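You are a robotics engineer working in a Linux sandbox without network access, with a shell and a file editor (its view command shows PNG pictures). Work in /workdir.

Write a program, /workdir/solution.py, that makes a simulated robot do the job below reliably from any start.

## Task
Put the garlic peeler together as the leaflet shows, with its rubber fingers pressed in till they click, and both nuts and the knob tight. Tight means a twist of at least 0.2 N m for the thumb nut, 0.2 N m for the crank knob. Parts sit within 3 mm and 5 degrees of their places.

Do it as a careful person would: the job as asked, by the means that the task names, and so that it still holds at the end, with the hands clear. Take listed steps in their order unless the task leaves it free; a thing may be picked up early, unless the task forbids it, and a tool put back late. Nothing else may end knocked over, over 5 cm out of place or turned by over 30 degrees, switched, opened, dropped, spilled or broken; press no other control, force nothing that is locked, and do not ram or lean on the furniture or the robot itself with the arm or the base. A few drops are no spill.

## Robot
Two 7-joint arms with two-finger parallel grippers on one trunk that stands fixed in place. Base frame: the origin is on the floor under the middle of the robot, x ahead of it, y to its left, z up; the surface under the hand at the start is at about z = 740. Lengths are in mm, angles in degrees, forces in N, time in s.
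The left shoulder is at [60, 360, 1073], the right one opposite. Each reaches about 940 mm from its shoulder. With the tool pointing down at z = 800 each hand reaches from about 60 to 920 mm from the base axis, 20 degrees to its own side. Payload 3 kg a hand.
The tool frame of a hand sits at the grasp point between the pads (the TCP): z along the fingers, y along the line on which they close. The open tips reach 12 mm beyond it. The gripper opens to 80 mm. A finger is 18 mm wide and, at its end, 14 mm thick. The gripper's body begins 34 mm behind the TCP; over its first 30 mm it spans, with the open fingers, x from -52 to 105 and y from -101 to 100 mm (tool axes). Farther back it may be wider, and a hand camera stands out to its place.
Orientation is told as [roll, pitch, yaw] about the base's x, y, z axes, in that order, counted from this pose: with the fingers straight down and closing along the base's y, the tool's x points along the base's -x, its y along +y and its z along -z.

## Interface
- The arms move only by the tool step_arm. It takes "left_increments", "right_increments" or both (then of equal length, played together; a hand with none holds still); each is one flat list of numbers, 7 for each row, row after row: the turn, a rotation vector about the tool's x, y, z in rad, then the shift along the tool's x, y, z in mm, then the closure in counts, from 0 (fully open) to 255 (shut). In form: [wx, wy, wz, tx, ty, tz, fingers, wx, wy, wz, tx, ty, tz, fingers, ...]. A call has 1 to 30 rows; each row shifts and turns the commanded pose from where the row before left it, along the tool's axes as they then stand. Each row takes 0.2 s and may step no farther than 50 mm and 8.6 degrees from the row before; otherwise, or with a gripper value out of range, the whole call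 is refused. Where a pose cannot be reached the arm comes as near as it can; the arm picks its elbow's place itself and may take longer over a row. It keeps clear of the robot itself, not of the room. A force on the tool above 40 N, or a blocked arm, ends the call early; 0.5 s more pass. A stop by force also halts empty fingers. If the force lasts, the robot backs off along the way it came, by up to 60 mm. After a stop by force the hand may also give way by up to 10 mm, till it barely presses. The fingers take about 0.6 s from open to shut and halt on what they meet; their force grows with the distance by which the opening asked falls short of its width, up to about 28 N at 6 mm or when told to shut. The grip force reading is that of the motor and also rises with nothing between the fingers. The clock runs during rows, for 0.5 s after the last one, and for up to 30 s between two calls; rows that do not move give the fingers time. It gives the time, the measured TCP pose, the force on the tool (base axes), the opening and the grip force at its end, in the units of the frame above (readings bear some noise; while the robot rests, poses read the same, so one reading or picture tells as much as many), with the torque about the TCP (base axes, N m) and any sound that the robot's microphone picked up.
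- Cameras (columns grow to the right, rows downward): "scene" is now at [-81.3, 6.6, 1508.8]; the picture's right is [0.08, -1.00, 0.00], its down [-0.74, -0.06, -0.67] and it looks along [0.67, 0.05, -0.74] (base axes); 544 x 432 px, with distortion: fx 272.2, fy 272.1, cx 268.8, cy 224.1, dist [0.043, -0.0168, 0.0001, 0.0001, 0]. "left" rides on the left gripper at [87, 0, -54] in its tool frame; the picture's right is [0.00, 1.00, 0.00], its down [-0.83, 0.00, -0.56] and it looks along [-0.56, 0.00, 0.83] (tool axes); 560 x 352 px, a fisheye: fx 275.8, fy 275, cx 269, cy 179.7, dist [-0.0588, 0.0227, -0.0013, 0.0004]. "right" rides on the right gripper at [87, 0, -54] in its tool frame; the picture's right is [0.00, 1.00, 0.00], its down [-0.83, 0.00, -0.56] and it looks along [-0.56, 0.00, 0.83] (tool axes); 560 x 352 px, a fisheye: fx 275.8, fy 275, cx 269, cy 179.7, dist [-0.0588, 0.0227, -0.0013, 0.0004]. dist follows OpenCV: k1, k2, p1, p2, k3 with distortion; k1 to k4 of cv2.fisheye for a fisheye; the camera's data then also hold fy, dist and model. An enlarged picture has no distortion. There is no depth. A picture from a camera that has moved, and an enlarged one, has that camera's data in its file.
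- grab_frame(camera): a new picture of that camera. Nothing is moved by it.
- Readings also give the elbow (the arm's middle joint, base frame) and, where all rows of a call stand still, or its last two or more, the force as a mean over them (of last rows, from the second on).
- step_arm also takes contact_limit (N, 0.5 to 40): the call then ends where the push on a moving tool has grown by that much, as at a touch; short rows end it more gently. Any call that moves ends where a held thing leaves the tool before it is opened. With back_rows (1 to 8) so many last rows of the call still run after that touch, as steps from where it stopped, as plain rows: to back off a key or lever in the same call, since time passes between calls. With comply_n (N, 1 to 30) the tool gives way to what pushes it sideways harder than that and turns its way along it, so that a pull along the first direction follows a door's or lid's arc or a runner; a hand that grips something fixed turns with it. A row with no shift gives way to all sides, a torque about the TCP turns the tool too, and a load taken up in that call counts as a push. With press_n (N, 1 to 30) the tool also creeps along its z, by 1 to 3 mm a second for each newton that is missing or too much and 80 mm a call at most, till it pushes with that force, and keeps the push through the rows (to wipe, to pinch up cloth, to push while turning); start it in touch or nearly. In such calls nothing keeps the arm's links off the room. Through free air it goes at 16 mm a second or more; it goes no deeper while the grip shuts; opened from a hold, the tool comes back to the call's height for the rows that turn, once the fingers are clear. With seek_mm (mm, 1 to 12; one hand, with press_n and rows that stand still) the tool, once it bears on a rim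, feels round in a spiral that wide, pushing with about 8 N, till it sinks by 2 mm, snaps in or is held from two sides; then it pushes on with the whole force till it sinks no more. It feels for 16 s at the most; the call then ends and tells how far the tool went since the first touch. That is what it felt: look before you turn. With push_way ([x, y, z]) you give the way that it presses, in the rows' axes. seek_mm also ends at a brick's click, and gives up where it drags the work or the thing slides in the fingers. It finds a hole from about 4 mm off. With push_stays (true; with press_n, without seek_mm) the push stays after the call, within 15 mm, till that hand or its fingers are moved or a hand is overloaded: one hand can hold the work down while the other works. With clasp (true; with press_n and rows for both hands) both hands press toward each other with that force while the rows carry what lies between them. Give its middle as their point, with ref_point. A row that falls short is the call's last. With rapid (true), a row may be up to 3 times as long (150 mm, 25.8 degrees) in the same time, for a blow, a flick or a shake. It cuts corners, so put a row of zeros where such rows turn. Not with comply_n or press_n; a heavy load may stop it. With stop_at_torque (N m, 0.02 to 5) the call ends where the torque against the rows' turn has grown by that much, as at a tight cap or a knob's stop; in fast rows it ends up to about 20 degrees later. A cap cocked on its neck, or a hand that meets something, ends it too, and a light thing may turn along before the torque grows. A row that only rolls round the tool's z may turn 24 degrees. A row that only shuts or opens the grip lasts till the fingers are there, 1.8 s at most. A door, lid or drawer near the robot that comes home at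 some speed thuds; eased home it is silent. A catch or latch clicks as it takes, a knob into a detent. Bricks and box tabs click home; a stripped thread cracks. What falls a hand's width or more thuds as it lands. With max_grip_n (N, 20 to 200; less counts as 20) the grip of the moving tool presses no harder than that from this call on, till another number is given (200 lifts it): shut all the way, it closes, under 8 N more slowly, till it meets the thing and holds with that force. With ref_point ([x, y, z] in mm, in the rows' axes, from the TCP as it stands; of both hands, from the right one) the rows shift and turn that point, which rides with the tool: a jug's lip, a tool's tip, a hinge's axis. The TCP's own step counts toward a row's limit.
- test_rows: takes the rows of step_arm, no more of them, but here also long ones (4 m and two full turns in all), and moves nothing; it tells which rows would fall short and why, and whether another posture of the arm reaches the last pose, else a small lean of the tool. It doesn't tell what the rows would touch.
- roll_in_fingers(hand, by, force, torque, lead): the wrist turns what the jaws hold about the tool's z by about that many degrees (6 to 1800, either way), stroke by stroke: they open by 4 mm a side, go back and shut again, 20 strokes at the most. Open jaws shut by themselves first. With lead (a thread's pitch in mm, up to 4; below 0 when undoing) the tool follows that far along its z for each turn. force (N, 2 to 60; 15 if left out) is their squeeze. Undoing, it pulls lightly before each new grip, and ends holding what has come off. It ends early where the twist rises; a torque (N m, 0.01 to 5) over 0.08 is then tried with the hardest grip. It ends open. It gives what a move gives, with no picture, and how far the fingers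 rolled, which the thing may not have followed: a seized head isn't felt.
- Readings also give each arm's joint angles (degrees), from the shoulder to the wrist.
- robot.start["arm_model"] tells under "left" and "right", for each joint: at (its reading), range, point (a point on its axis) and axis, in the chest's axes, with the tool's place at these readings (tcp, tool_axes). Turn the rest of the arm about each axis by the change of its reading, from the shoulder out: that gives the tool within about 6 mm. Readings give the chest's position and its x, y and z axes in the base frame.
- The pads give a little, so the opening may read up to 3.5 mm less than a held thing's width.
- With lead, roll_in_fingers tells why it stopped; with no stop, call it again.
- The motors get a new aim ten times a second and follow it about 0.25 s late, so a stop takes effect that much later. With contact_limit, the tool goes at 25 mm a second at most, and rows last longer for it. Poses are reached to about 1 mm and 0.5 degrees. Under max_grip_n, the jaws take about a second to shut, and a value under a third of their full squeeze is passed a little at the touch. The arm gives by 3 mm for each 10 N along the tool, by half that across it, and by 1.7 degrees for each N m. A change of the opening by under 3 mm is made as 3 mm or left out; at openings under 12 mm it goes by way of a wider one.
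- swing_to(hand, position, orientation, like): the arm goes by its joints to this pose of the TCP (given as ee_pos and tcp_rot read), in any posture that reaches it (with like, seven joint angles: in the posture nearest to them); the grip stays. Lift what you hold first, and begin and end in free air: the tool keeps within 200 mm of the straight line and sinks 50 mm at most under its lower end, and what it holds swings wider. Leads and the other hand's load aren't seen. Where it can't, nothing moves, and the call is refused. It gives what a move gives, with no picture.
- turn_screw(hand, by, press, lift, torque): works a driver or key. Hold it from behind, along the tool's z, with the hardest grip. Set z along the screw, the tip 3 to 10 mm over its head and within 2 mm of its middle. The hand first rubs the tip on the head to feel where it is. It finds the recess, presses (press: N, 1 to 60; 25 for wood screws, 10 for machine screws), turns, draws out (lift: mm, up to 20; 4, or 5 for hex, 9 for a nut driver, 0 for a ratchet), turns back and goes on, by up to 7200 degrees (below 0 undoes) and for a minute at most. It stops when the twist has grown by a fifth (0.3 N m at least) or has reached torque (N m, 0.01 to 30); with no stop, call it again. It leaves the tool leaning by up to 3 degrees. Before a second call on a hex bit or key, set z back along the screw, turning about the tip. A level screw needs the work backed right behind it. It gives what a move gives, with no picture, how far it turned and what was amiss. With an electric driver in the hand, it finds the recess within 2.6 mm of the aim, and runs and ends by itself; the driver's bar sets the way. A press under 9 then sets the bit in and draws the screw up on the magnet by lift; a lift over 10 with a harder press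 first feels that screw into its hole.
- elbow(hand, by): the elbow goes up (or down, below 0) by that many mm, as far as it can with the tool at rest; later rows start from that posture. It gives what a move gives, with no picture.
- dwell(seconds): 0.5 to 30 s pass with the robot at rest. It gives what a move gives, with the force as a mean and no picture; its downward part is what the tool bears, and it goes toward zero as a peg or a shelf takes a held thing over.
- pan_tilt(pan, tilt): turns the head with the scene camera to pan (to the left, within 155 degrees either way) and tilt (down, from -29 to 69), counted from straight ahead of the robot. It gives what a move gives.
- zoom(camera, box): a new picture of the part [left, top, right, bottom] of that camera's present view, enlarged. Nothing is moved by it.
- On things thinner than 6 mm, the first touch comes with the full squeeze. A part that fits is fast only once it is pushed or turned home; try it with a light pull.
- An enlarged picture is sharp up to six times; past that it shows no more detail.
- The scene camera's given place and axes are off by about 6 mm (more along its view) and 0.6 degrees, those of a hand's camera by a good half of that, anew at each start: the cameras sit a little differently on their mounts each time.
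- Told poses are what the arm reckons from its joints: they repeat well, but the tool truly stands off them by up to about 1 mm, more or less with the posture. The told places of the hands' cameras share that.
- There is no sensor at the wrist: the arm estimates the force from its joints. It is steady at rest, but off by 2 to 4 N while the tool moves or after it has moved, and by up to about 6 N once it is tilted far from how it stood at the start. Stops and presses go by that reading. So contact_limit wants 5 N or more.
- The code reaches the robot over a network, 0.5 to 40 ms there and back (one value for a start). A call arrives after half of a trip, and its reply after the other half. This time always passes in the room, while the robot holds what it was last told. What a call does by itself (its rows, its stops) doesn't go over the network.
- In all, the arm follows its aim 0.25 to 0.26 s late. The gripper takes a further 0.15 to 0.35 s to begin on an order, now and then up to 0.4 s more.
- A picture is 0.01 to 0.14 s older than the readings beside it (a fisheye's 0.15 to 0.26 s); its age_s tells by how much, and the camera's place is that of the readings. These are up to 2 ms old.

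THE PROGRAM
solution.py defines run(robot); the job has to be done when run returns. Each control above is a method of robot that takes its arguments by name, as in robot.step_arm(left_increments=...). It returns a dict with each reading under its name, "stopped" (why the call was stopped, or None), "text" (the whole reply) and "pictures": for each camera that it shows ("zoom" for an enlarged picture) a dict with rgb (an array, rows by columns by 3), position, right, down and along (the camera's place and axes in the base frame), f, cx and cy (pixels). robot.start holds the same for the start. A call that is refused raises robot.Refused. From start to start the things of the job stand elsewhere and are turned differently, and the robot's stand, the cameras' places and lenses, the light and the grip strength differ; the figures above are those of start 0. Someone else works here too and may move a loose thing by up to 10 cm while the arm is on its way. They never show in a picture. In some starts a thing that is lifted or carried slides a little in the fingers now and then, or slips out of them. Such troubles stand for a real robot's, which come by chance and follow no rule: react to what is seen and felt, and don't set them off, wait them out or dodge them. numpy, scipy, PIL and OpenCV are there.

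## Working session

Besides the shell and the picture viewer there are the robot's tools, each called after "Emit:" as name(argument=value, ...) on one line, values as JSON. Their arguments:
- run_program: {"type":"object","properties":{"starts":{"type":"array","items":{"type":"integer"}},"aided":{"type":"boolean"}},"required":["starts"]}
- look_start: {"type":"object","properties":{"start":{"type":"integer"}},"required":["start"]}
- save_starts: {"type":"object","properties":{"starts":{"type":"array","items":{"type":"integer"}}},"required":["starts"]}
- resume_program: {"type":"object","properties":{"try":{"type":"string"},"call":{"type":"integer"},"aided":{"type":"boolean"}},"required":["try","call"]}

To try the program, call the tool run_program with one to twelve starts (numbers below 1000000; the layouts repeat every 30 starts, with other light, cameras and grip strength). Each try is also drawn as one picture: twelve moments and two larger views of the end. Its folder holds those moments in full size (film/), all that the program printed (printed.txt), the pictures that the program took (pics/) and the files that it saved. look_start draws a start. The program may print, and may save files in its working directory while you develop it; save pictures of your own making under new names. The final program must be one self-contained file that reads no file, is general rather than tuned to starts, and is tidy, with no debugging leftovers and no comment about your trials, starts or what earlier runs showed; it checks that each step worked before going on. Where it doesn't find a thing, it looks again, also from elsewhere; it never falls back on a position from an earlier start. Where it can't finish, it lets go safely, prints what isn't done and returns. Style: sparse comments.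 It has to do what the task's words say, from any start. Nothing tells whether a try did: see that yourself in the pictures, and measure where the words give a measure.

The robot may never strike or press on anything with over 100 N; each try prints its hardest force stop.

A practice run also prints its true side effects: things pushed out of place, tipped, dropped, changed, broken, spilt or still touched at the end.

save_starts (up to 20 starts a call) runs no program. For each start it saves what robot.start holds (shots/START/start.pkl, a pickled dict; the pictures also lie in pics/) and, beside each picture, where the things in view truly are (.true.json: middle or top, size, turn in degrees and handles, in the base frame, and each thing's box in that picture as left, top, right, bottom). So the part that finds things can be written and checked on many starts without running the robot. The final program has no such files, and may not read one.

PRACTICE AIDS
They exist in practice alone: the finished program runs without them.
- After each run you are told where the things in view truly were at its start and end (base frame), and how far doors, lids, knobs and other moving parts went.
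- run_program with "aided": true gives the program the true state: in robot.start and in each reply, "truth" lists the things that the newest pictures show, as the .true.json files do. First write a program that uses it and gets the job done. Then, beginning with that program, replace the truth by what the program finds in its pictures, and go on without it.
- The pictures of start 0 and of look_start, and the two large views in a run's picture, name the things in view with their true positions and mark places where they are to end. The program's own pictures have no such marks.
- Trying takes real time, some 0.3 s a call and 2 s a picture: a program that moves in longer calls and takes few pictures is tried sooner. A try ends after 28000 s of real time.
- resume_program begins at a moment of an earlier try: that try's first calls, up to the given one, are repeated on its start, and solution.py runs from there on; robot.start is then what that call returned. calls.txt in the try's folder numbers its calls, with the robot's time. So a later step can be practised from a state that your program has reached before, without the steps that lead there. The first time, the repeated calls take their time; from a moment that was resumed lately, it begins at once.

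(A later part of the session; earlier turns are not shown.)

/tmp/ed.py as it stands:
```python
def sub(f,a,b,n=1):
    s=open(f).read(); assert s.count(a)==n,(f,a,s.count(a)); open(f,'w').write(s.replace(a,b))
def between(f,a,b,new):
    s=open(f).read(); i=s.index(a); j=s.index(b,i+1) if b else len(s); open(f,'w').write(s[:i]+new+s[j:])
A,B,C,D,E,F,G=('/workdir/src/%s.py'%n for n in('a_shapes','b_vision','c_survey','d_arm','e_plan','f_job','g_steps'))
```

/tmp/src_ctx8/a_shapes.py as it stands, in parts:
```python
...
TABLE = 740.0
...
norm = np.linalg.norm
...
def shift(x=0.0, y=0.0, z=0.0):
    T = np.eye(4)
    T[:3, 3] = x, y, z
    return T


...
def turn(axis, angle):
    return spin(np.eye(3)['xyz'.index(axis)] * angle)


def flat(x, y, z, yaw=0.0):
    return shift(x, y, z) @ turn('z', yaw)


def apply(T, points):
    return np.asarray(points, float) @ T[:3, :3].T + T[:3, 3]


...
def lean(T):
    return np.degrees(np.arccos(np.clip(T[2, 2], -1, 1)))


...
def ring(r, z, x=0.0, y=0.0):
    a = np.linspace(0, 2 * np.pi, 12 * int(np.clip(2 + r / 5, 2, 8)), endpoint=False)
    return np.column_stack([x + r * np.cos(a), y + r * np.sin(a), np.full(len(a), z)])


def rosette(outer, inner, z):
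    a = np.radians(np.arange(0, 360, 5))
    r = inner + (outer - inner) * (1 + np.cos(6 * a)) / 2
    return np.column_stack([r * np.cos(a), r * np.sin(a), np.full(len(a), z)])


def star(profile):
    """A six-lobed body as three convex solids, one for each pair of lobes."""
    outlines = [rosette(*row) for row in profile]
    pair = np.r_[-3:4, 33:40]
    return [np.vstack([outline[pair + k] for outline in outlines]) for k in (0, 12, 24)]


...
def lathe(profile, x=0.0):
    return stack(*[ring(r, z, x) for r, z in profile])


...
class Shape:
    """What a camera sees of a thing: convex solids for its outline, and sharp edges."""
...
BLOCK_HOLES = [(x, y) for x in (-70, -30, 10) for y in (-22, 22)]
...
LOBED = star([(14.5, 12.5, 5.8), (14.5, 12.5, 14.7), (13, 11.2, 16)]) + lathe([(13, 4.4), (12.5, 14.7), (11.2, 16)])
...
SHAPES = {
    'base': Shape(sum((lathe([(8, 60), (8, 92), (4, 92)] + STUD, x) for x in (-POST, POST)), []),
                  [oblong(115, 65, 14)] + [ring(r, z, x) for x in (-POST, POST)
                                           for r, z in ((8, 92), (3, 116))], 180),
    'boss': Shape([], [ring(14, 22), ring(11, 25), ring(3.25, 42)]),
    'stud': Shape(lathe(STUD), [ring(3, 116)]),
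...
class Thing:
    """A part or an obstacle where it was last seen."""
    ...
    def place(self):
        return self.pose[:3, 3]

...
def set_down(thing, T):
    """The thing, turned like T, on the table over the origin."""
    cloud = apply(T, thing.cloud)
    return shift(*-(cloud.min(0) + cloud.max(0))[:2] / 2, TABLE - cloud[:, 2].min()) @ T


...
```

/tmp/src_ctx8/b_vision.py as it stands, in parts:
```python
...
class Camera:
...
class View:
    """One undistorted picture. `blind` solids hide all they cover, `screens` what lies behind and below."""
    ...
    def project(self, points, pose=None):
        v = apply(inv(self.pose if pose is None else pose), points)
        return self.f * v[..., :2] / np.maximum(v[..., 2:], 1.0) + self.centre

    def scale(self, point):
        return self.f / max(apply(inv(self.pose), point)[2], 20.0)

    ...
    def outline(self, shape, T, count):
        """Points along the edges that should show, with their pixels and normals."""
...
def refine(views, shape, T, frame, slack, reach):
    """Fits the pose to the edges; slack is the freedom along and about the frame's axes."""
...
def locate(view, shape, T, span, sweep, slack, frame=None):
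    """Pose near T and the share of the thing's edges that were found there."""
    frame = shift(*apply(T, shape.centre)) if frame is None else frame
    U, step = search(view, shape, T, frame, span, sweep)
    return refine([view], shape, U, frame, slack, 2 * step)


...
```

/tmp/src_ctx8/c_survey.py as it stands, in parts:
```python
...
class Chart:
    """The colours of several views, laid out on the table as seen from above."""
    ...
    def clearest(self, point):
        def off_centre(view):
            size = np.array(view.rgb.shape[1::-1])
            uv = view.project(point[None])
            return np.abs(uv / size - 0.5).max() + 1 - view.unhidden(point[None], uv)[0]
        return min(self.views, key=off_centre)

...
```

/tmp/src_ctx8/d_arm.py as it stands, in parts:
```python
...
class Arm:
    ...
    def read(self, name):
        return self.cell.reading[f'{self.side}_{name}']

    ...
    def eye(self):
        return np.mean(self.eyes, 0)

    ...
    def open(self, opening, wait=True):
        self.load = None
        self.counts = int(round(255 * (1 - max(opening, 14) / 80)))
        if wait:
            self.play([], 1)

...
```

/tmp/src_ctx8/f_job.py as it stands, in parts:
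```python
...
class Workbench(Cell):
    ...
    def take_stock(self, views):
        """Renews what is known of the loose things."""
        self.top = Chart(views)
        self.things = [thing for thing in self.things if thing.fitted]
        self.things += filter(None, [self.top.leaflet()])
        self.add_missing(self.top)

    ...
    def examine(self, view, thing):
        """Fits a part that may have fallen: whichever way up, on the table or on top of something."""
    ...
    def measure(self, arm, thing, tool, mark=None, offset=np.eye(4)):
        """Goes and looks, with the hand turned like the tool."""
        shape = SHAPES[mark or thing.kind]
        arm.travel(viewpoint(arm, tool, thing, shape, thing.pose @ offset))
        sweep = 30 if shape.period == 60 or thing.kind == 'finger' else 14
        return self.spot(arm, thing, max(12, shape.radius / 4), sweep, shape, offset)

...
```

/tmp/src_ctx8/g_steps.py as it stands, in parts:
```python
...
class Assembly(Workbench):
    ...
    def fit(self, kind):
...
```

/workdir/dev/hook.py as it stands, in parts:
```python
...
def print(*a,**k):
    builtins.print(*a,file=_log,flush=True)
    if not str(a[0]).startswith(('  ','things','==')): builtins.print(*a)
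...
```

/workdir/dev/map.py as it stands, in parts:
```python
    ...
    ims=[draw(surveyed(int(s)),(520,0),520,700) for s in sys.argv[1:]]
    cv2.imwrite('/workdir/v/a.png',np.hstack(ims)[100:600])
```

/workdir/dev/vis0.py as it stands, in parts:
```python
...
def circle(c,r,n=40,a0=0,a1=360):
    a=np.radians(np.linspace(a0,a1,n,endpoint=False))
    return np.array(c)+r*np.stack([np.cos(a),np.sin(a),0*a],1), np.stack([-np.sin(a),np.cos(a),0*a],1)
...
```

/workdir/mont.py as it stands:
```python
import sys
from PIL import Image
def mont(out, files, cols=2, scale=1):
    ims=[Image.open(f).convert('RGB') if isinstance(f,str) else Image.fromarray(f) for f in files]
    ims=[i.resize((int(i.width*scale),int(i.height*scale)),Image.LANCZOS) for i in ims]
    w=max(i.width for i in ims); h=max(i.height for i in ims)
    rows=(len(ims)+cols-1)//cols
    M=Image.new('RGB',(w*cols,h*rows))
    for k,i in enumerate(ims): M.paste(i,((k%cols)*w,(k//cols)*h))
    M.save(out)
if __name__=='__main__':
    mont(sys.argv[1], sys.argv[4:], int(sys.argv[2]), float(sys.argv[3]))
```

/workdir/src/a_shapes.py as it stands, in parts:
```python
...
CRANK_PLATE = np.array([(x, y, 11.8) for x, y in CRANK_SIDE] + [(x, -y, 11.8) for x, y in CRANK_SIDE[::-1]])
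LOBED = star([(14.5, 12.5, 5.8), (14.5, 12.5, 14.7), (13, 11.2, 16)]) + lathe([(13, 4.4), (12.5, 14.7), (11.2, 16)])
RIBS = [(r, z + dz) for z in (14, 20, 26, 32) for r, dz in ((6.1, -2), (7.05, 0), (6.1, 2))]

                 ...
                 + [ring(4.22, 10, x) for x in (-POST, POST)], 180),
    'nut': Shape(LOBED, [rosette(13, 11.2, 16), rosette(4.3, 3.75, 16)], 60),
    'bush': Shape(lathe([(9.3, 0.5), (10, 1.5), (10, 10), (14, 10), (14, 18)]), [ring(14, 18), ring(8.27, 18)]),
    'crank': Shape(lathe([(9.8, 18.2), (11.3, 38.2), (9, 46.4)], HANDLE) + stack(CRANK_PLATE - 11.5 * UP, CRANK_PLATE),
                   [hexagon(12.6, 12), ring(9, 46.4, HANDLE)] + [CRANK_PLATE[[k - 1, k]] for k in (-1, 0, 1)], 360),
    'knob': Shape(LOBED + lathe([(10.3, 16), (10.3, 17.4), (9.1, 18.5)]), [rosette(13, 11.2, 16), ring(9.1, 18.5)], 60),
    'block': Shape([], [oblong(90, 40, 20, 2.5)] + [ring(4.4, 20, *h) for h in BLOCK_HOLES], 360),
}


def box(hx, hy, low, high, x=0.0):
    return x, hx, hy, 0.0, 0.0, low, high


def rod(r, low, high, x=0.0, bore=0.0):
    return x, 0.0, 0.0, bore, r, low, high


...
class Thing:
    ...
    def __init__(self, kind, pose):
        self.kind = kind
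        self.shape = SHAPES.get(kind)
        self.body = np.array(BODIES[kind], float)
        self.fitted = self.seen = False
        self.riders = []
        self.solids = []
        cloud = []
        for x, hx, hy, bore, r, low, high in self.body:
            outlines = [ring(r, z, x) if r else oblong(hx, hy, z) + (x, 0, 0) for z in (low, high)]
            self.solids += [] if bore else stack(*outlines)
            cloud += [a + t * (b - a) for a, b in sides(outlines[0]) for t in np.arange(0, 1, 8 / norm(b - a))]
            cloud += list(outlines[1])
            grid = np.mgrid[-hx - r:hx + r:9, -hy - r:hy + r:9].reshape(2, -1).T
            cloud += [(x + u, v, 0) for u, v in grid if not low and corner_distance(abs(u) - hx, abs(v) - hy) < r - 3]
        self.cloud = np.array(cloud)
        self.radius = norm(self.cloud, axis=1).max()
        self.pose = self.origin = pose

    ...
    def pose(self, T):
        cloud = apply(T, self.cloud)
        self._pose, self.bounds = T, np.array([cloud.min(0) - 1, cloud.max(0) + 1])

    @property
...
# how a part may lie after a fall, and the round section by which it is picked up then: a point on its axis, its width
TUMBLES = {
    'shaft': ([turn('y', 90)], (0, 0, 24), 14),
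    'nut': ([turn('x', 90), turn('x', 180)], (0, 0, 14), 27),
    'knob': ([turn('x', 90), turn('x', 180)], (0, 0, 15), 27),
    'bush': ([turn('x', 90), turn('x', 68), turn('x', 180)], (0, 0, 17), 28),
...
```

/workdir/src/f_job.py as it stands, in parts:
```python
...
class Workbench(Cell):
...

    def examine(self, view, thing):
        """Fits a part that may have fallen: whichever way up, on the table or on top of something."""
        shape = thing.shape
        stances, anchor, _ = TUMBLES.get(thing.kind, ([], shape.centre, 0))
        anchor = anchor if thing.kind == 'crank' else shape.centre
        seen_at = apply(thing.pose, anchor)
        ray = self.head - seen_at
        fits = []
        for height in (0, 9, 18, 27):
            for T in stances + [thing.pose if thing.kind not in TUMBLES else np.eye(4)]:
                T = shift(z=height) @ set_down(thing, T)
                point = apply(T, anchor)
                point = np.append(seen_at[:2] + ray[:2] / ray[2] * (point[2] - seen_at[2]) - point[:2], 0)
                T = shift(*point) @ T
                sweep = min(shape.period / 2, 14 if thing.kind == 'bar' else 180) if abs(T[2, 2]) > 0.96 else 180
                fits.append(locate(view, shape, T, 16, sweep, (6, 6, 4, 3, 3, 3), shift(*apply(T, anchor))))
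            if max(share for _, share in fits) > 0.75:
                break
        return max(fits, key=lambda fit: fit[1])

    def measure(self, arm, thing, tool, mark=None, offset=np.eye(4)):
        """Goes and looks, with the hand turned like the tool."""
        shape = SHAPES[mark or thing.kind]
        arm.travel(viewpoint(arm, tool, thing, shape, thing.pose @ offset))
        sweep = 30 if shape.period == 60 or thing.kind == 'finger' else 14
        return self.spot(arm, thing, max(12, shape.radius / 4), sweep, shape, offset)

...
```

```bash
cd /workdir; python - <<'E'
exec(open('/tmp/ed.py').read())
sub(A,"""LOBED = star([(14.5, 12.5, 5.8), (14.5, 12.5, 14.7), (13, 11.2, 16)]) + lathe([(13, 4.4), (12.5, 14.7), (11.2, 16)])
""","""LOBED = (star([(14.5, 12.5, 5.8), (14.5, 12.5, 14.7), (13, 11.2, 16)]) + lathe([(12.6, 5), (12.5, 14.7), (11.2, 16)])
         + lathe([(8, 0), (8, 5)]))
UNDERSIDE = [ring(8, 0), ring(4.1, 0)]
""")
sub(A,"[rosette(13, 11.2, 16), rosette(4.3, 3.75, 16)], 60)","[rosette(13, 11.2, 16), rosette(4.3, 3.75, 16)] + UNDERSIDE, 60)")
sub(A,"""    'knob': Shape(LOBED + lathe([(10.3, 16), (10.3, 17.4), (9.1, 18.5)]), [rosette(13, 11.2, 16), ring(9.1, 18.5)], 60),""",
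"""    'knob': Shape(LOBED + lathe([(10.3, 16), (10.3, 17.4), (9.1, 18.5)]),
                  [rosette(13, 11.2, 16), ring(9.1, 18.5)] + UNDERSIDE, 60),""")
sub(A,"""(14, 10), (14, 18)]), [ring(14, 18), ring(8.27, 18)]),""","""(14, 10), (14, 18)]),
                  [ring(14, 18), ring(8.27, 18), ring(7.2, 0)]),""")
E
cat > dev/ex.py <<'E'
import sys,pickle,time,glob,re; sys.path[:0]=['/workdir']
from mont import mont
exec(''.join(open(f).read() for f in sorted(glob.glob('/workdir/src/[a-f]_*.py'))))
np.set_printoptions(suppress=True,linewidth=150,precision=1)
def load(run,k):
    st,name,T,span,sweep,slack,frame,U=pickle.load(open('/workdir/runs/%s/o/%03d.pkl'%(run,k),'rb'))
    v=View.__new__(View); v.__dict__.update(st); v.camera=Camera(st['camera'][0]); v.camera.mount=st['camera'][1]
    v.rgb=cv2.imdecode(st['rgb'],1); v.image=cv2.GaussianBlur(v.rgb.astype(np.float32),(0,0),1.0)
    return v,name,T,span,sweep,slack,frame,U
def draw(v,shape,T,label,crop=True):
    im=np.clip(v.rgb*1.5,0,255).astype(np.uint8).copy()
    for u in v.outline(shape,T,200)[1]: cv2.circle(im,(int(u[0]*8),int(u[1]*8)),7,(0,255,255),-1,cv2.LINE_AA,3)
    if crop:
        c=v.project(apply(T,shape.centre)[None])[0]; h=v.scale(apply(T,shape.centre))*shape.radius*1.35
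        im=cv2.warpAffine(im,np.array([[125/h,0,125-125/h*c[0]],[0,125/h,125-125/h*c[1]]]),(250,250))
    cv2.putText(im,label,(3,14),0,.45,(255,255,255),1); return im
def groups(run):
    L=[re.match(r'  \[(\d+)\] . (\w+) (\w+) share ([\d.]+)',l) for l in open('/workdir/runs/%s/log.txt'%run)]; L=[m.groups() for m in L if m]
    out=[]
    for i,(k,who,kind,sh) in enumerate(L):
        if who=='examine' and L[i-1][1]!='examine':
            j=i
            while j<len(L) and L[j][1]=='examine': j+=1
            out.append((int(L[i-1][0]),kind,max(float(x[3]) for x in L[i:j])))
    return out
if __name__=='__main__':
    ims=[]; W=Workbench.__new__(Workbench); W.head=np.array([-81,7,1509.]); W.things=[]
    for run in sys.argv[2:]:
        for k,kind,old in groups(run):
            if kind not in sys.argv[1].split(','): continue
            v,name,T,*_=load(run,k); th=Thing(kind,T); t=time.time()
            U,share=W.examine(v,th); th.pose=U
            print(run[-7:],k,kind,'old %.2f new %.2f lean %.0f low %.1f  %.1fs'%(old,share,lean(U),th.bounds[0,2]+1,time.time()-t),flush=True)
            ims.append(draw(v,th.shape,U,'%s:%d %.2f l%.0f'%(run[9:],k,share,lean(U))))
    mont('/workdir/v/a.png',ims,6)
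E
python - <<'E'
exec(open('/tmp/ed.py').read())
sub(A,"""TUMBLES = {
    'shaft': ([turn('y', 90)], (0, 0, 24), 14),
    'nut': ([turn('x', 90), turn('x', 180)], (0, 0, 14), 27),
    'knob': ([turn('x', 90), turn('x', 180)], (0, 0, 15), 27),""","""LOBED_STANCES = [turn('x', 180)] + [turn('x', a) @ turn('z', b) for a in (90, 38) for b in (0, 30)]
TUMBLES = {
    'shaft': ([turn('y', 90) @ turn('z', a) for a in (0, 30)], (0, 0, 24), 14),
    'nut': (LOBED_STANCES, (0, 0, 14), 27),
    'knob': (LOBED_STANCES, (0, 0, 15), 27),""")
between(F,"        for height in (0, 9, 18, 27):","    def measure(","""        for height in (0, 12, 24):
            for T in [thing.pose if kind == 'finger' else np.eye(4)] + stances:
                T = shift(z=height) @ set_down(thing, T)
                point = apply(T, anchor)
                T = shift(*(seen_at + ray / ray[2] * (point[2] - seen_at[2]) - point)) @ T
                level = abs(T[2, 2]) > 0.99
                sweep = min(shape.period / 2, 14 if kind == 'bar' else 180) if level else 180
                tilt = 0.01 if level and not height else 3
                T, _ = locate(view, shape, T, 22, sweep, (6, 6, 4, tilt, tilt, 3), shift(*apply(T, anchor)))
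                fits.append(refine([view], shape, T, T @ shift(*shape.centre),
                                   (2, 2, 2, tilt, tilt, 12 if shape.period == 60 else tilt), 1.2))
            if max(share for _, share in fits) > 0.65:
                break
        return max(fits, key=lambda fit: fit[1])

""")
sub(F,"""        shape = thing.shape
        stances, anchor, _ = TUMBLES.get(thing.kind, ([], shape.centre, 0))
        anchor = anchor if thing.kind == 'crank' else shape.centre""","""        kind, shape = thing.kind, thing.shape
        stances, anchor, _ = TUMBLES.get(kind, ([], shape.centre, 0))
        anchor = anchor if kind == 'crank' else shape.centre""")
E
timeout 550 python dev/ex.py nut,knob 030_start4 030_start12 030_start14
```

```text
_start4 13 knob old 0.51 new 0.61 lean 87 low 743.5  17.0s
_start4 30 knob old 0.58 new 0.72 lean 93 low 742.7  5.9s
_start4 164 nut old 0.85 new 0.83 lean 0 low 739.9  4.4s
_start4 170 nut old 0.84 new 0.79 lean 0 low 739.9  4.3s
_start4 176 knob old 0.55 new 0.67 lean 90 low 738.0  5.6s
_start4 190 knob old 0.83 new 0.76 lean 0 low 740.4  5.4s
_start4 197 knob old 0.75 new 0.71 lean 0 low 740.2  5.5s
_start4 208 knob old 0.87 new 0.81 lean 0 low 739.9  5.4s
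_start4 214 nut old 0.84 new 0.82 lean 0 low 740.0  4.1s
start12 13 nut old 0.83 new 0.76 lean 0 low 739.8  4.2s
start12 33 nut old 0.81 new 0.74 lean 0 low 739.8  4.3s
start12 39 nut old 0.85 new 0.80 lean 0 low 739.6  4.3s
start12 48 knob old 0.86 new 0.82 lean 0 low 740.5  5.7s
start12 161 nut old 0.91 new 0.48 lean 89 low 763.5  12.6s
start12 165 nut old 0.74 new 0.74 lean 0 low 739.6  4.4s
start12 180 nut old 0.46 new 0.71 lean 40 low 734.9  4.3s
start12 194 nut old 0.47 new 0.70 lean 40 low 734.8  4.1s
start14 13 nut old 0.75 new 0.60 lean 176 low 748.1  13.0s
start14 53 nut old 0.42 new 0.84 lean 90 low 742.3  4.3s
start14 66 nut old 0.46 new 0.82 lean 90 low 742.4  4.4s
start14 79 nut old 0.87 new 0.81 lean 0 low 740.1  4.3s
start14 85 nut old 0.47 new 0.83 lean 90 low 742.4  4.3s
start14 98 nut old 0.83 new 0.78 lean 0 low 740.1  4.6s
start14 147 knob old 0.83 new 0.77 lean 0 low 741.0  5.7s
start14 153 nut old 0.39 new 0.75 lean 91 low 742.8  4.8s
start14 166 nut old 0.47 new 0.84 lean 90 low 742.3  4.8s
start14 179 nut old 0.81 new 0.77 lean 0 low 740.2  4.8s
start14 185 nut old 0.46 new 0.82 lean 90 low 742.3  4.7s
start14 198 nut old 0.77 new 0.62 lean 174 low 744.5  14.9s
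start14 205 nut old 0.78 new 0.89 lean 90 low 743.9  4.7s
start14 210 nut old 0.47 new 0.84 lean 90 low 742.1  4.7s
start14 223 nut old 0.80 new 0.85 lean 90 low 741.7  4.9s
start14 235 nut old 0.47 new 0.64 lean 91 low 742.4  15.5s
start14 249 nut old 0.85 new 0.84 lean 0 low 740.4  4.8s
start14 267 nut old 0.85 new 0.82 lean 0 low 740.7  4.0s
start14 273 nut old 0.78 new 0.49 lean 176 low 741.9  12.1s
start14 278 nut old 0.43 new 0.84 lean 90 low 742.2  4.0s
start14 291 nut old 0.48 new 0.83 lean 90 low 742.2  4.0s
start14 304 nut old 0.69 new 0.77 lean 90 low 742.3  4.1s
```

View /workdir/v/a.png

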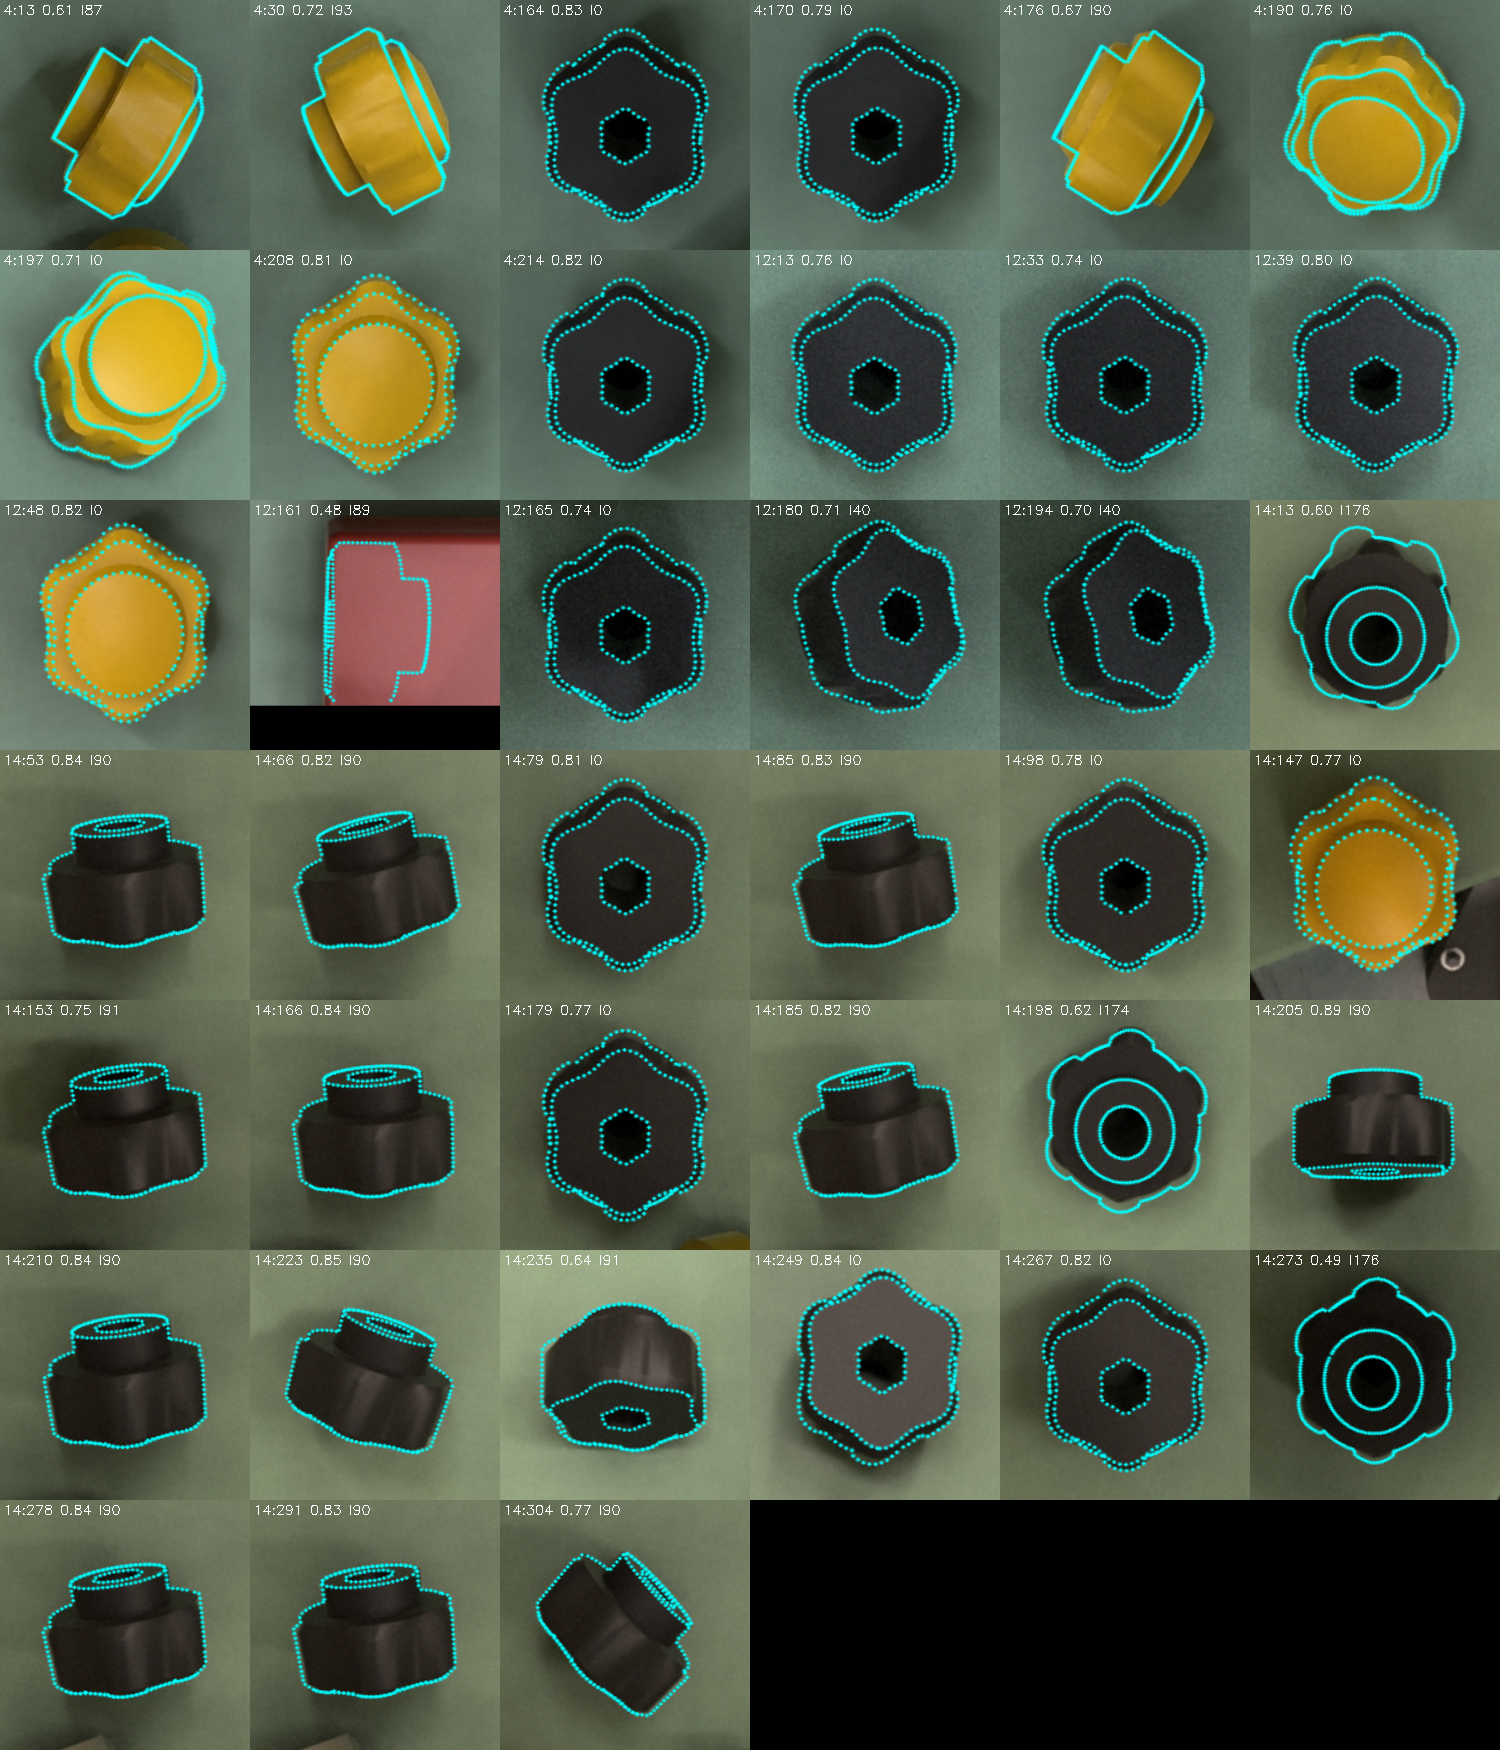

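```bash
cd /workdir; cat > /tmp/t1.py <<'E'
import sys; sys.argv=['x']; __name__='m'; exec(open('/workdir/dev/ex.py').read())
def variants(kind):
    out={}
    for nm,body in (('old',[(13,4.4)]),('new',[(12.6,5)]),('c',[(12.9,4.8)])):
        L=star([(14.5, 12.5, 5.8), (14.5, 12.5, 14.7), (13, 11.2, 16)]) + lathe(body+[(12.5, 14.7), (11.2, 16)])+(lathe([(8,0),(8,5)]) if nm!='old' else [])
        U=UNDERSIDE if nm!='old' else []
        if kind=='nut': out[nm]=Shape(L,[rosette(13, 11.2, 16), rosette(4.3, 3.75, 16)]+U,60)
        else: out[nm]=Shape(L+lathe([(10.3, 16), (10.3, 17.4), (9.1, 18.5)]+([(6,19.5),(2,20)] if nm=='c' else [])),[rosette(13, 11.2, 16), ring(9.1, 18.5)]+U,60)
    return out
for kind in('nut','knob'):
  V=variants(kind); res={}
  for run in ('029_start12','029_start14','029_start9'):
    for l in open('/workdir/runs/%s/log.txt'%run):
        m=re.match(r'  \[(\d+)\] . (\w+) %s '%kind,l)
        if m:
            v,name,T,span,sweep,slack,frame,U=load(run,int(m[1]))
            r=[locate(v,S,T,span,sweep,slack,frame) for S in V.values()]
            res.setdefault(m[2],[]).append([x[1] for x in r]+[norm(x[0][:3,3]-r[0][0][:3,3]) for x in r[1:]])
  for k,x in res.items(): print(kind,k,len(x),np.mean(x,0).round(2).tolist(),np.min(x,0).round(2).tolist()[:3])
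for run,k in (('030_start14',13),('030_start14',198),('030_start14',273),('030_start12',161)):
    v,name,T,*_=load(run,k); S=SHAPES['nut']
    print(k,'scale %.1f'%v.scale(T[:3,3]),[(sp,round(r[1],2),r[0][:3,3].round()) for sp in (12,16,22) for r in [locate(v,S,flat(*T[:2,3],740),sp,30,(6,6,4,.01,.01,3))]])
E
timeout 550 python /tmp/t1.py
```

```text
nut spot 18 [0.81, 0.76, 0.76, 0.04, 0.05] [0.69, 0.64, 0.64]
nut check_hold 12 [0.89, 0.76, 0.77, 0.31, 0.4] [0.84, 0.73, 0.74]
nut tighten 25 [0.85, 0.77, 0.77, 0.05, 0.05] [0.78, 0.7, 0.71]
knob spot 9 [0.73, 0.68, 0.68, 0.41, 0.53] [0.16, 0.16, 0.14]
knob check_hold 6 [0.95, 0.79, 0.83, 0.58, 0.25] [0.92, 0.71, 0.79]
knob tighten 36 [0.55, 0.5, 0.51, 0.5, 0.58] [0.09, 0.07, 0.07]
13 scale 4.4 [(12, np.float64(0.35), array([466., -83., 740.])), (16, np.float64(0.31), array([466., -83., 739.])), (22, np.float64(0.33), array([467., -83., 739.]))]
198 scale 4.4 [(12, np.float64(0.33), array([431.,  49., 739.])), (16, np.float64(0.35), array([431.,  49., 739.])), (22, np.float64(0.34), array([431.,  49., 739.]))]
273 scale 4.4 [(12, np.float64(0.31), array([412., -43., 738.])), (16, np.float64(0.33), array([412., -43., 738.])), (22, np.float64(0.34), array([412., -43., 738.]))]
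161 scale 4.5 [(12, np.float64(0.37), array([672., 177., 739.])), (16, np.float64(0.36), array([672., 177., 739.])), (22, np.float64(0.36), array([672., 177., 739.]))]
```

```bash
cd /workdir; python - <<'E'
exec(open('/tmp/ed.py').read())
between(A,"LOBED = (star(","RIBS =","""LOBED = star([(14.5, 12.5, 5.8), (14.5, 12.5, 14.7), (13, 11.2, 16)]) + lathe([(13, 4.4), (12.5, 14.7), (11.2, 16)])
CAP = lathe([(10.3, 16), (10.3, 17.4), (9.1, 18.5)])
COLLAR = lathe([(8, 0), (8, 5)])
""")
sub(A,"rosette(4.3, 3.75, 16)] + UNDERSIDE, 60)","rosette(4.3, 3.75, 16)], 60)")
between(A,"    'knob': Shape(LOBED + lathe","    'block': Shape(","""    'knob': Shape(LOBED + CAP, [rosette(13, 11.2, 16), ring(9.1, 18.5)], 60),
""")
sub(A,"""for h in BLOCK_HOLES], 360),
}
""","""for h in BLOCK_HOLES], 360),
}
TOPPLED_SHAPES = {
    'nut': Shape(LOBED + COLLAR, [rosette(4.3, 3.75, 16), ring(4.1, 0)], 60),
    'knob': Shape(LOBED + COLLAR + CAP + lathe([(9.1, 18.5), (6, 19.5), (2, 20)]), [ring(4.1, 0)], 60),
}


def shape_of(kind, pose):
    return TOPPLED_SHAPES[kind] if kind in TOPPLED_SHAPES and lean(pose) > 25 else SHAPES.get(kind)
""")
sub(A,"        self.shape = SHAPES.get(kind)\n","")
sub(A,"""        cloud = apply(T, self.cloud)
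        self._pose, self.bounds""","""        cloud = apply(T, self.cloud)
        self.shape = shape_of(self.kind, T)
        self._pose, self.bounds""")
between(F,"    def examine(","    def measure(",'''    def examine(self, view, thing):
        """Fits a part that may have fallen: whichever way up, on the table or on top of something."""
        kind = thing.kind
        stances, anchor, _ = TUMBLES.get(kind, ([], None, 0))
        anchor = anchor if kind == 'crank' else thing.shape.centre
        seen_at = apply(thing.pose, anchor)
        ray = self.head - seen_at
        fits = []
        for height in (0, 12, 24):
            for T in [thing.pose if kind == 'finger' else np.eye(4)] + stances:
                T = shift(z=height) @ set_down(thing, T)
                point, shape, level = apply(T, anchor), shape_of(kind, T), abs(T[2, 2]) > 0.99
                T = shift(*(seen_at + ray / ray[2] * (point[2] - seen_at[2]) - point)) @ T
                sweep = min(shape.period / 2, 14 if kind == 'bar' else 180) if level else 180
                tilt = 0.01 if level and not height else 3
                T, _ = locate(view, shape, T, 22, sweep, (6, 6, 3, tilt, tilt, 3), shift(*apply(T, anchor)))
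                T, share = refine([view], shape, T, T @ shift(*shape.centre),
                                  (2, 2, 2, tilt, tilt, 12 if shape.period == 60 else tilt), 1.2)
                fits.append((T, share - height / 300))
            if max(share for _, share in fits) > 0.65:
                break
        return max(fits, key=lambda fit: fit[1])

''')
E
sed -i 's/ims.append(draw(v,th.shape/if share<float(sys.argv[0] and __import__("os").environ.get("BELOW",2)): ims.append(draw(v,th.shape/' dev/ex.py
BELOW=0.74 timeout 580 python dev/ex.py nut,knob,bush,crank 030_start2 030_start4 030_start12 030_start14 > /tmp/ex.txt; awk '$7<0.74' /tmp/ex.txt; wc -l /tmp/ex.txt
```

```text
_start2 87 bush old 0.75 new 0.70 lean 0 low 729.9  2.5s
_start2 101 bush old 0.72 new 0.71 lean 0 low 731.8  2.7s
_start4 13 knob old 0.51 new 0.72 lean 87 low 741.8  4.4s
_start4 30 knob old 0.58 new 0.68 lean 91 low 743.7  4.5s
_start4 80 crank old 0.70 new 0.69 lean 93 low 739.5  15.3s
_start4 176 knob old 0.55 new 0.60 lean 90 low 739.3  12.9s
start12 86 bush old 0.73 new 0.60 lean 180 low 739.9  6.8s
start12 105 bush old 0.53 new 0.53 lean 65 low 744.4  7.2s
start12 161 nut old 0.91 new 0.65 lean 180 low 739.5  4.8s
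start12 208 crank old 0.77 new 0.73 lean 96 low 735.1  15.6s
start12 216 crank old 0.71 new 0.64 lean 155 low 740.8  53.4s
start14 13 nut old 0.75 new 0.69 lean 180 low 739.2  4.8s
start14 53 nut old 0.42 new 0.68 lean 93 low 739.2  4.8s
start14 66 nut old 0.46 new 0.70 lean 93 low 739.1  5.0s
start14 85 nut old 0.47 new 0.67 lean 93 low 739.2  4.9s
start14 107 bush old 0.80 new 0.73 lean 0 low 729.6  2.6s
start14 166 nut old 0.47 new 0.69 lean 92 low 739.4  4.9s
start14 185 nut old 0.46 new 0.65 lean 93 low 738.8  4.9s
start14 198 nut old 0.77 new 0.71 lean 180 low 739.1  5.1s
start14 210 nut old 0.47 new 0.67 lean 92 low 739.3  4.7s
start14 223 nut old 0.80 new 0.71 lean 91 low 741.3  4.9s
start14 273 nut old 0.78 new 0.65 lean 177 low 738.6  14.4s
start14 278 nut old 0.43 new 0.68 lean 93 low 739.0  4.7s
start14 291 nut old 0.48 new 0.68 lean 93 low 739.0  5.1s
start14 304 nut old 0.69 new 0.72 lean 90 low 738.8  5.0s
start14 317 bush old 0.79 new 0.60 lean 94 low 763.1  8.1s
83 /tmp/ex.txt
```

View /workdir/v/a.png

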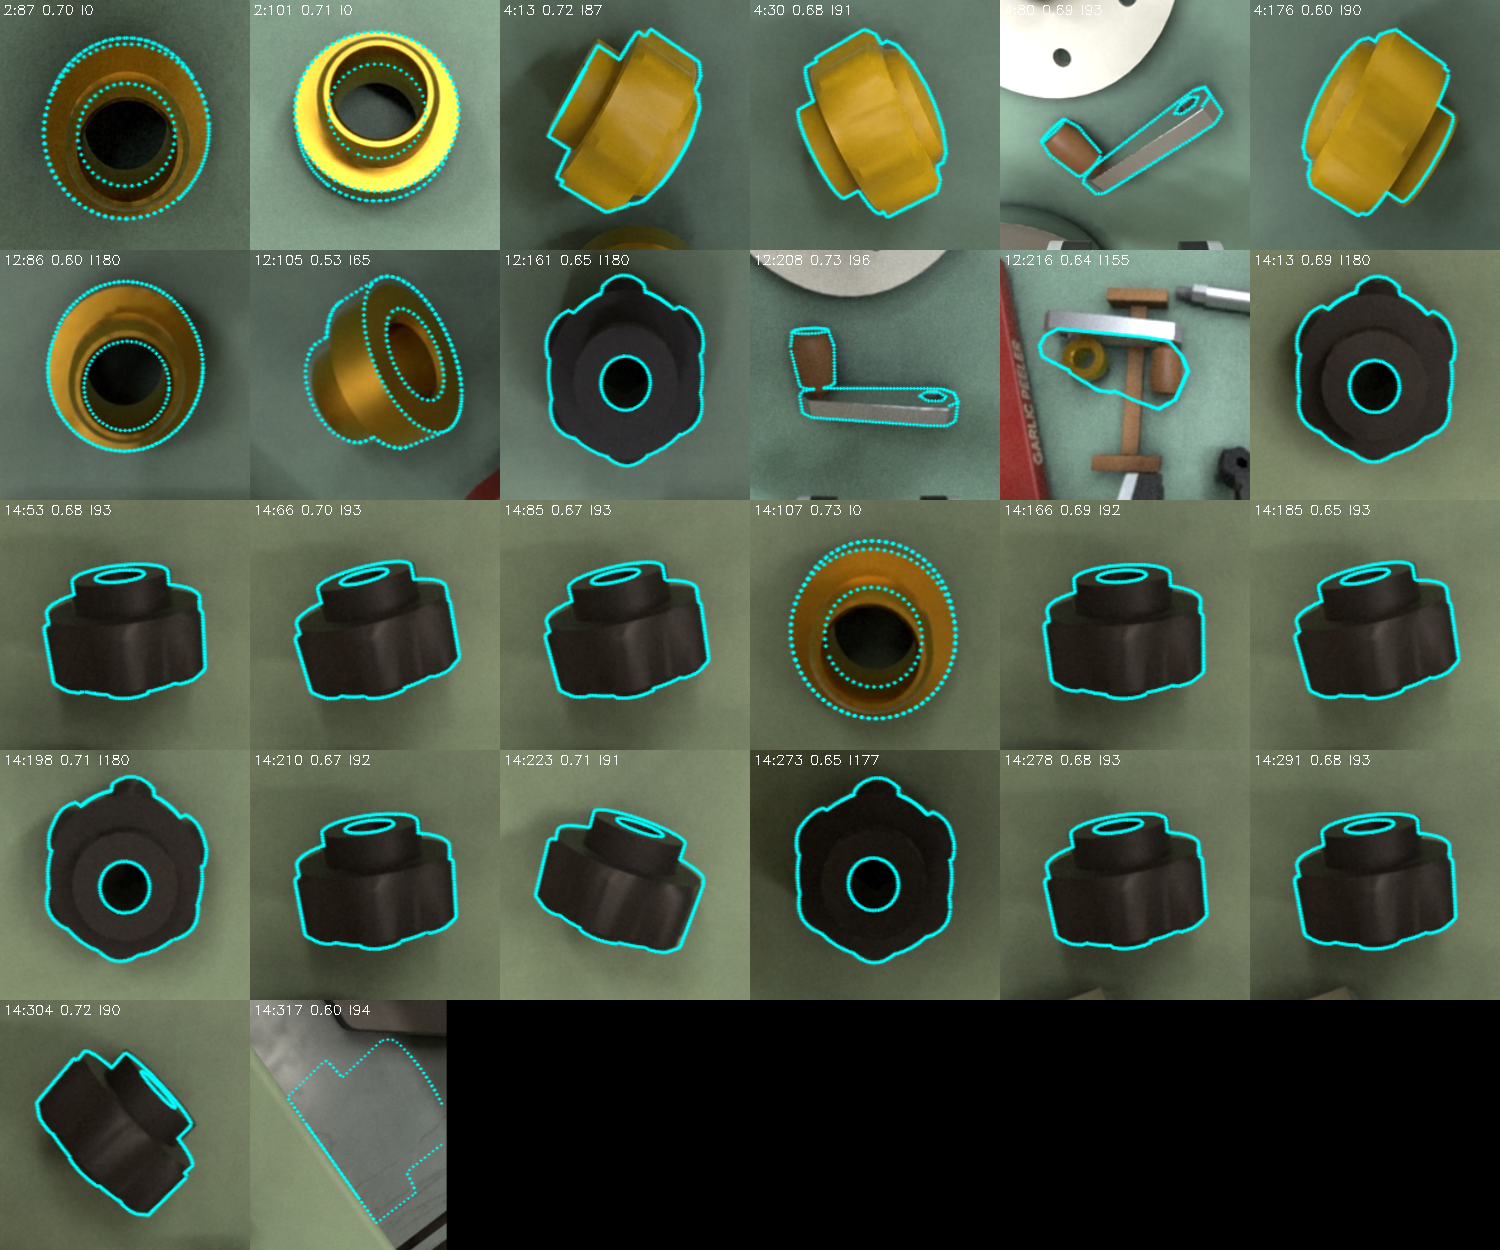

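```bash
cd /workdir; python - <<'E'
exec(open('/tmp/ed.py').read())
between(A,"    'bush': Shape(lathe(","    'crank': Shape(","""    'bush': Shape(SLEEVE, [ring(14, 18), ring(8.27, 18)]),
""")
sub(A,"COLLAR = lathe([(8, 0), (8, 5)])\n","COLLAR = lathe([(8, 0), (8, 5)])\nSLEEVE = lathe([(9.3, 0.5), (10, 1.5), (10, 10), (14, 10), (14, 18)])\n")
sub(A,"[ring(4.1, 0)], 60),\n}","[ring(4.1, 0)], 60),\n    'bush': Shape(SLEEVE, [ring(14, 18), ring(8.27, 18), ring(8.27, 0.4), ring(9.3, 0.4)]),\n}")
sub(F,"                fits.append((T, share - height / 300))\n","""                lift = apply(T, thing.cloud)[:, 2].min() - TABLE
                fits.append((T, share - max(lift / 300, (-5 - lift) / 15)))
""")
E
BELOW=0.74 timeout 300 python dev/ex.py bush 030_start2 030_start4 030_start12 030_start14 | awk '{print $2,$5,$7,$9,$11}' | paste - - - 
cat > dev/sv.py <<'E'
import sys; _a=sys.argv; sys.argv=['x']; __name__='m'; exec(open('/workdir/dev/ex.py').read()); sys.argv=_a
def survey(run,k):
    d=pickle.load(open('/workdir/runs/%s/survey%02d.pkl'%(run,k),'rb')); cam=Camera('scene'); cam.mount=d['mount']; vs=[]
    for x in d['views']:
        r,dn,al,p=x['told'][:3].T
        vs.append(View(dict(rgb=cv2.imdecode(x['rgb'],1),position=p,right=r,down=dn,along=al,f=x['f'],cx=x['centre'][0],cy=x['centre'][1]),cam))
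    return vs,d['things']
def bench(vs,things=(),strayed=()):
    W=Workbench.__new__(Workbench); W.head=np.array([-81,7,1509.]); W.things=[]; W.strayed=set(strayed)
    for k,p,f in things:
        if f: t=Thing(k,p); t.fitted=True; W.things.append(t)
    W.take_stock(vs); return W
def crop(v,p,r=70,n=300):
    c=v.project(np.array([p]))[0]; h=v.scale(np.array(p))*r; s=n/2/h
    return np.array([[s,0,n/2-s*c[0]],[0,s,n/2-s*c[1]]])
E
cat > /tmp/t2.py <<'E'
exec(open('/workdir/dev/sv.py').read())
ims=[]
for run,k,p in (('030_start4',9,(480,-332,747)),('030_start2',9,(520,10,747)),('030_start2',20,(520,10,747)),('030_start14',20,(499,-62,756)),('030_start14',12,(415,9,752))):
    vs,th=survey(run,k); ch=Chart(vs); v=ch.clearest(np.array(p,float)); M=crop(v,np.array(p,float)); m=ch.masks[vs.index(v)]
    ims.append(cv2.warpAffine(np.clip(v.rgb*1.3,0,255).astype(np.uint8),M,(300,300)))
    c=np.zeros(v.rgb.shape,np.uint8)
    for kk,col in dict(table=(0,90,0),white=(255,255,255),grey=(140,140,140),black=(0,0,200),red=(200,0,0),orange=(255,120,0),wood=(140,80,30),yellow=(255,255,0),brass=(170,140,0)).items(): c[m[kk]]=col
    ims.append(cv2.warpAffine(c,M,(300,300)))
    W=bench(vs,th,['shaft']); print(run,k,[(t.kind,t.place[:2].round().tolist()) for t in W.things if t.kind in('shaft','bush','crank')])
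mont('/workdir/v/a.png',ims[::2]+ims[1::2],5)
E
timeout 250 python /tmp/t2.py
```

```text
87 0.75 0.56 180 737.1	94 0.85 0.59 180 739.3	101 0.72 0.52 180 738.8
120 1.00 0.65 0 731.1	132 0.92 0.81 89 743.9	139 0.66 0.63 94 747.9
157 0.90 0.89 0 741.3	113 0.97 0.97 65 739.0	124 0.98 0.81 0 739.6
130 0.96 0.88 0 739.7	137 0.93 0.95 65 739.0	144 1.00 0.83 0 740.0
151 0.87 0.86 66 739.4	158 1.00 0.81 0 740.0	86 0.73 0.61 180 737.1
105 0.53 0.89 65 738.7	123 0.95 0.96 65 739.0	132 0.99 0.87 0 739.8
139 0.78 0.78 69 740.2	147 0.91 0.93 65 738.4	154 0.93 0.93 0 739.2
107 0.80 0.56 180 736.9	115 0.65 0.94 65 738.6	229 0.81 0.72 66 738.3
317 0.79 0.61 67 737.9		
030_start4 9 [('shaft', [516.0, 387.0]), ('bush', [418.0, 89.0]), ('crank', [517.0, 375.0])]
030_start2 9 [('shaft', [508.0, 53.0]), ('bush', [459.0, 7.0]), ('crank', [510.0, 152.0])]
030_start2 20 [('shaft', [504.0, 52.0]), ('bush', [442.0, -9.0]), ('crank', [530.0, 368.0])]
030_start14 20 [('shaft', [526.0, 302.0]), ('crank', [533.0, 301.0])]
030_start14 12 [('shaft', [634.0, 143.0]), ('bush', [413.0, 8.0]), ('crank', [629.0, 213.0])]
```

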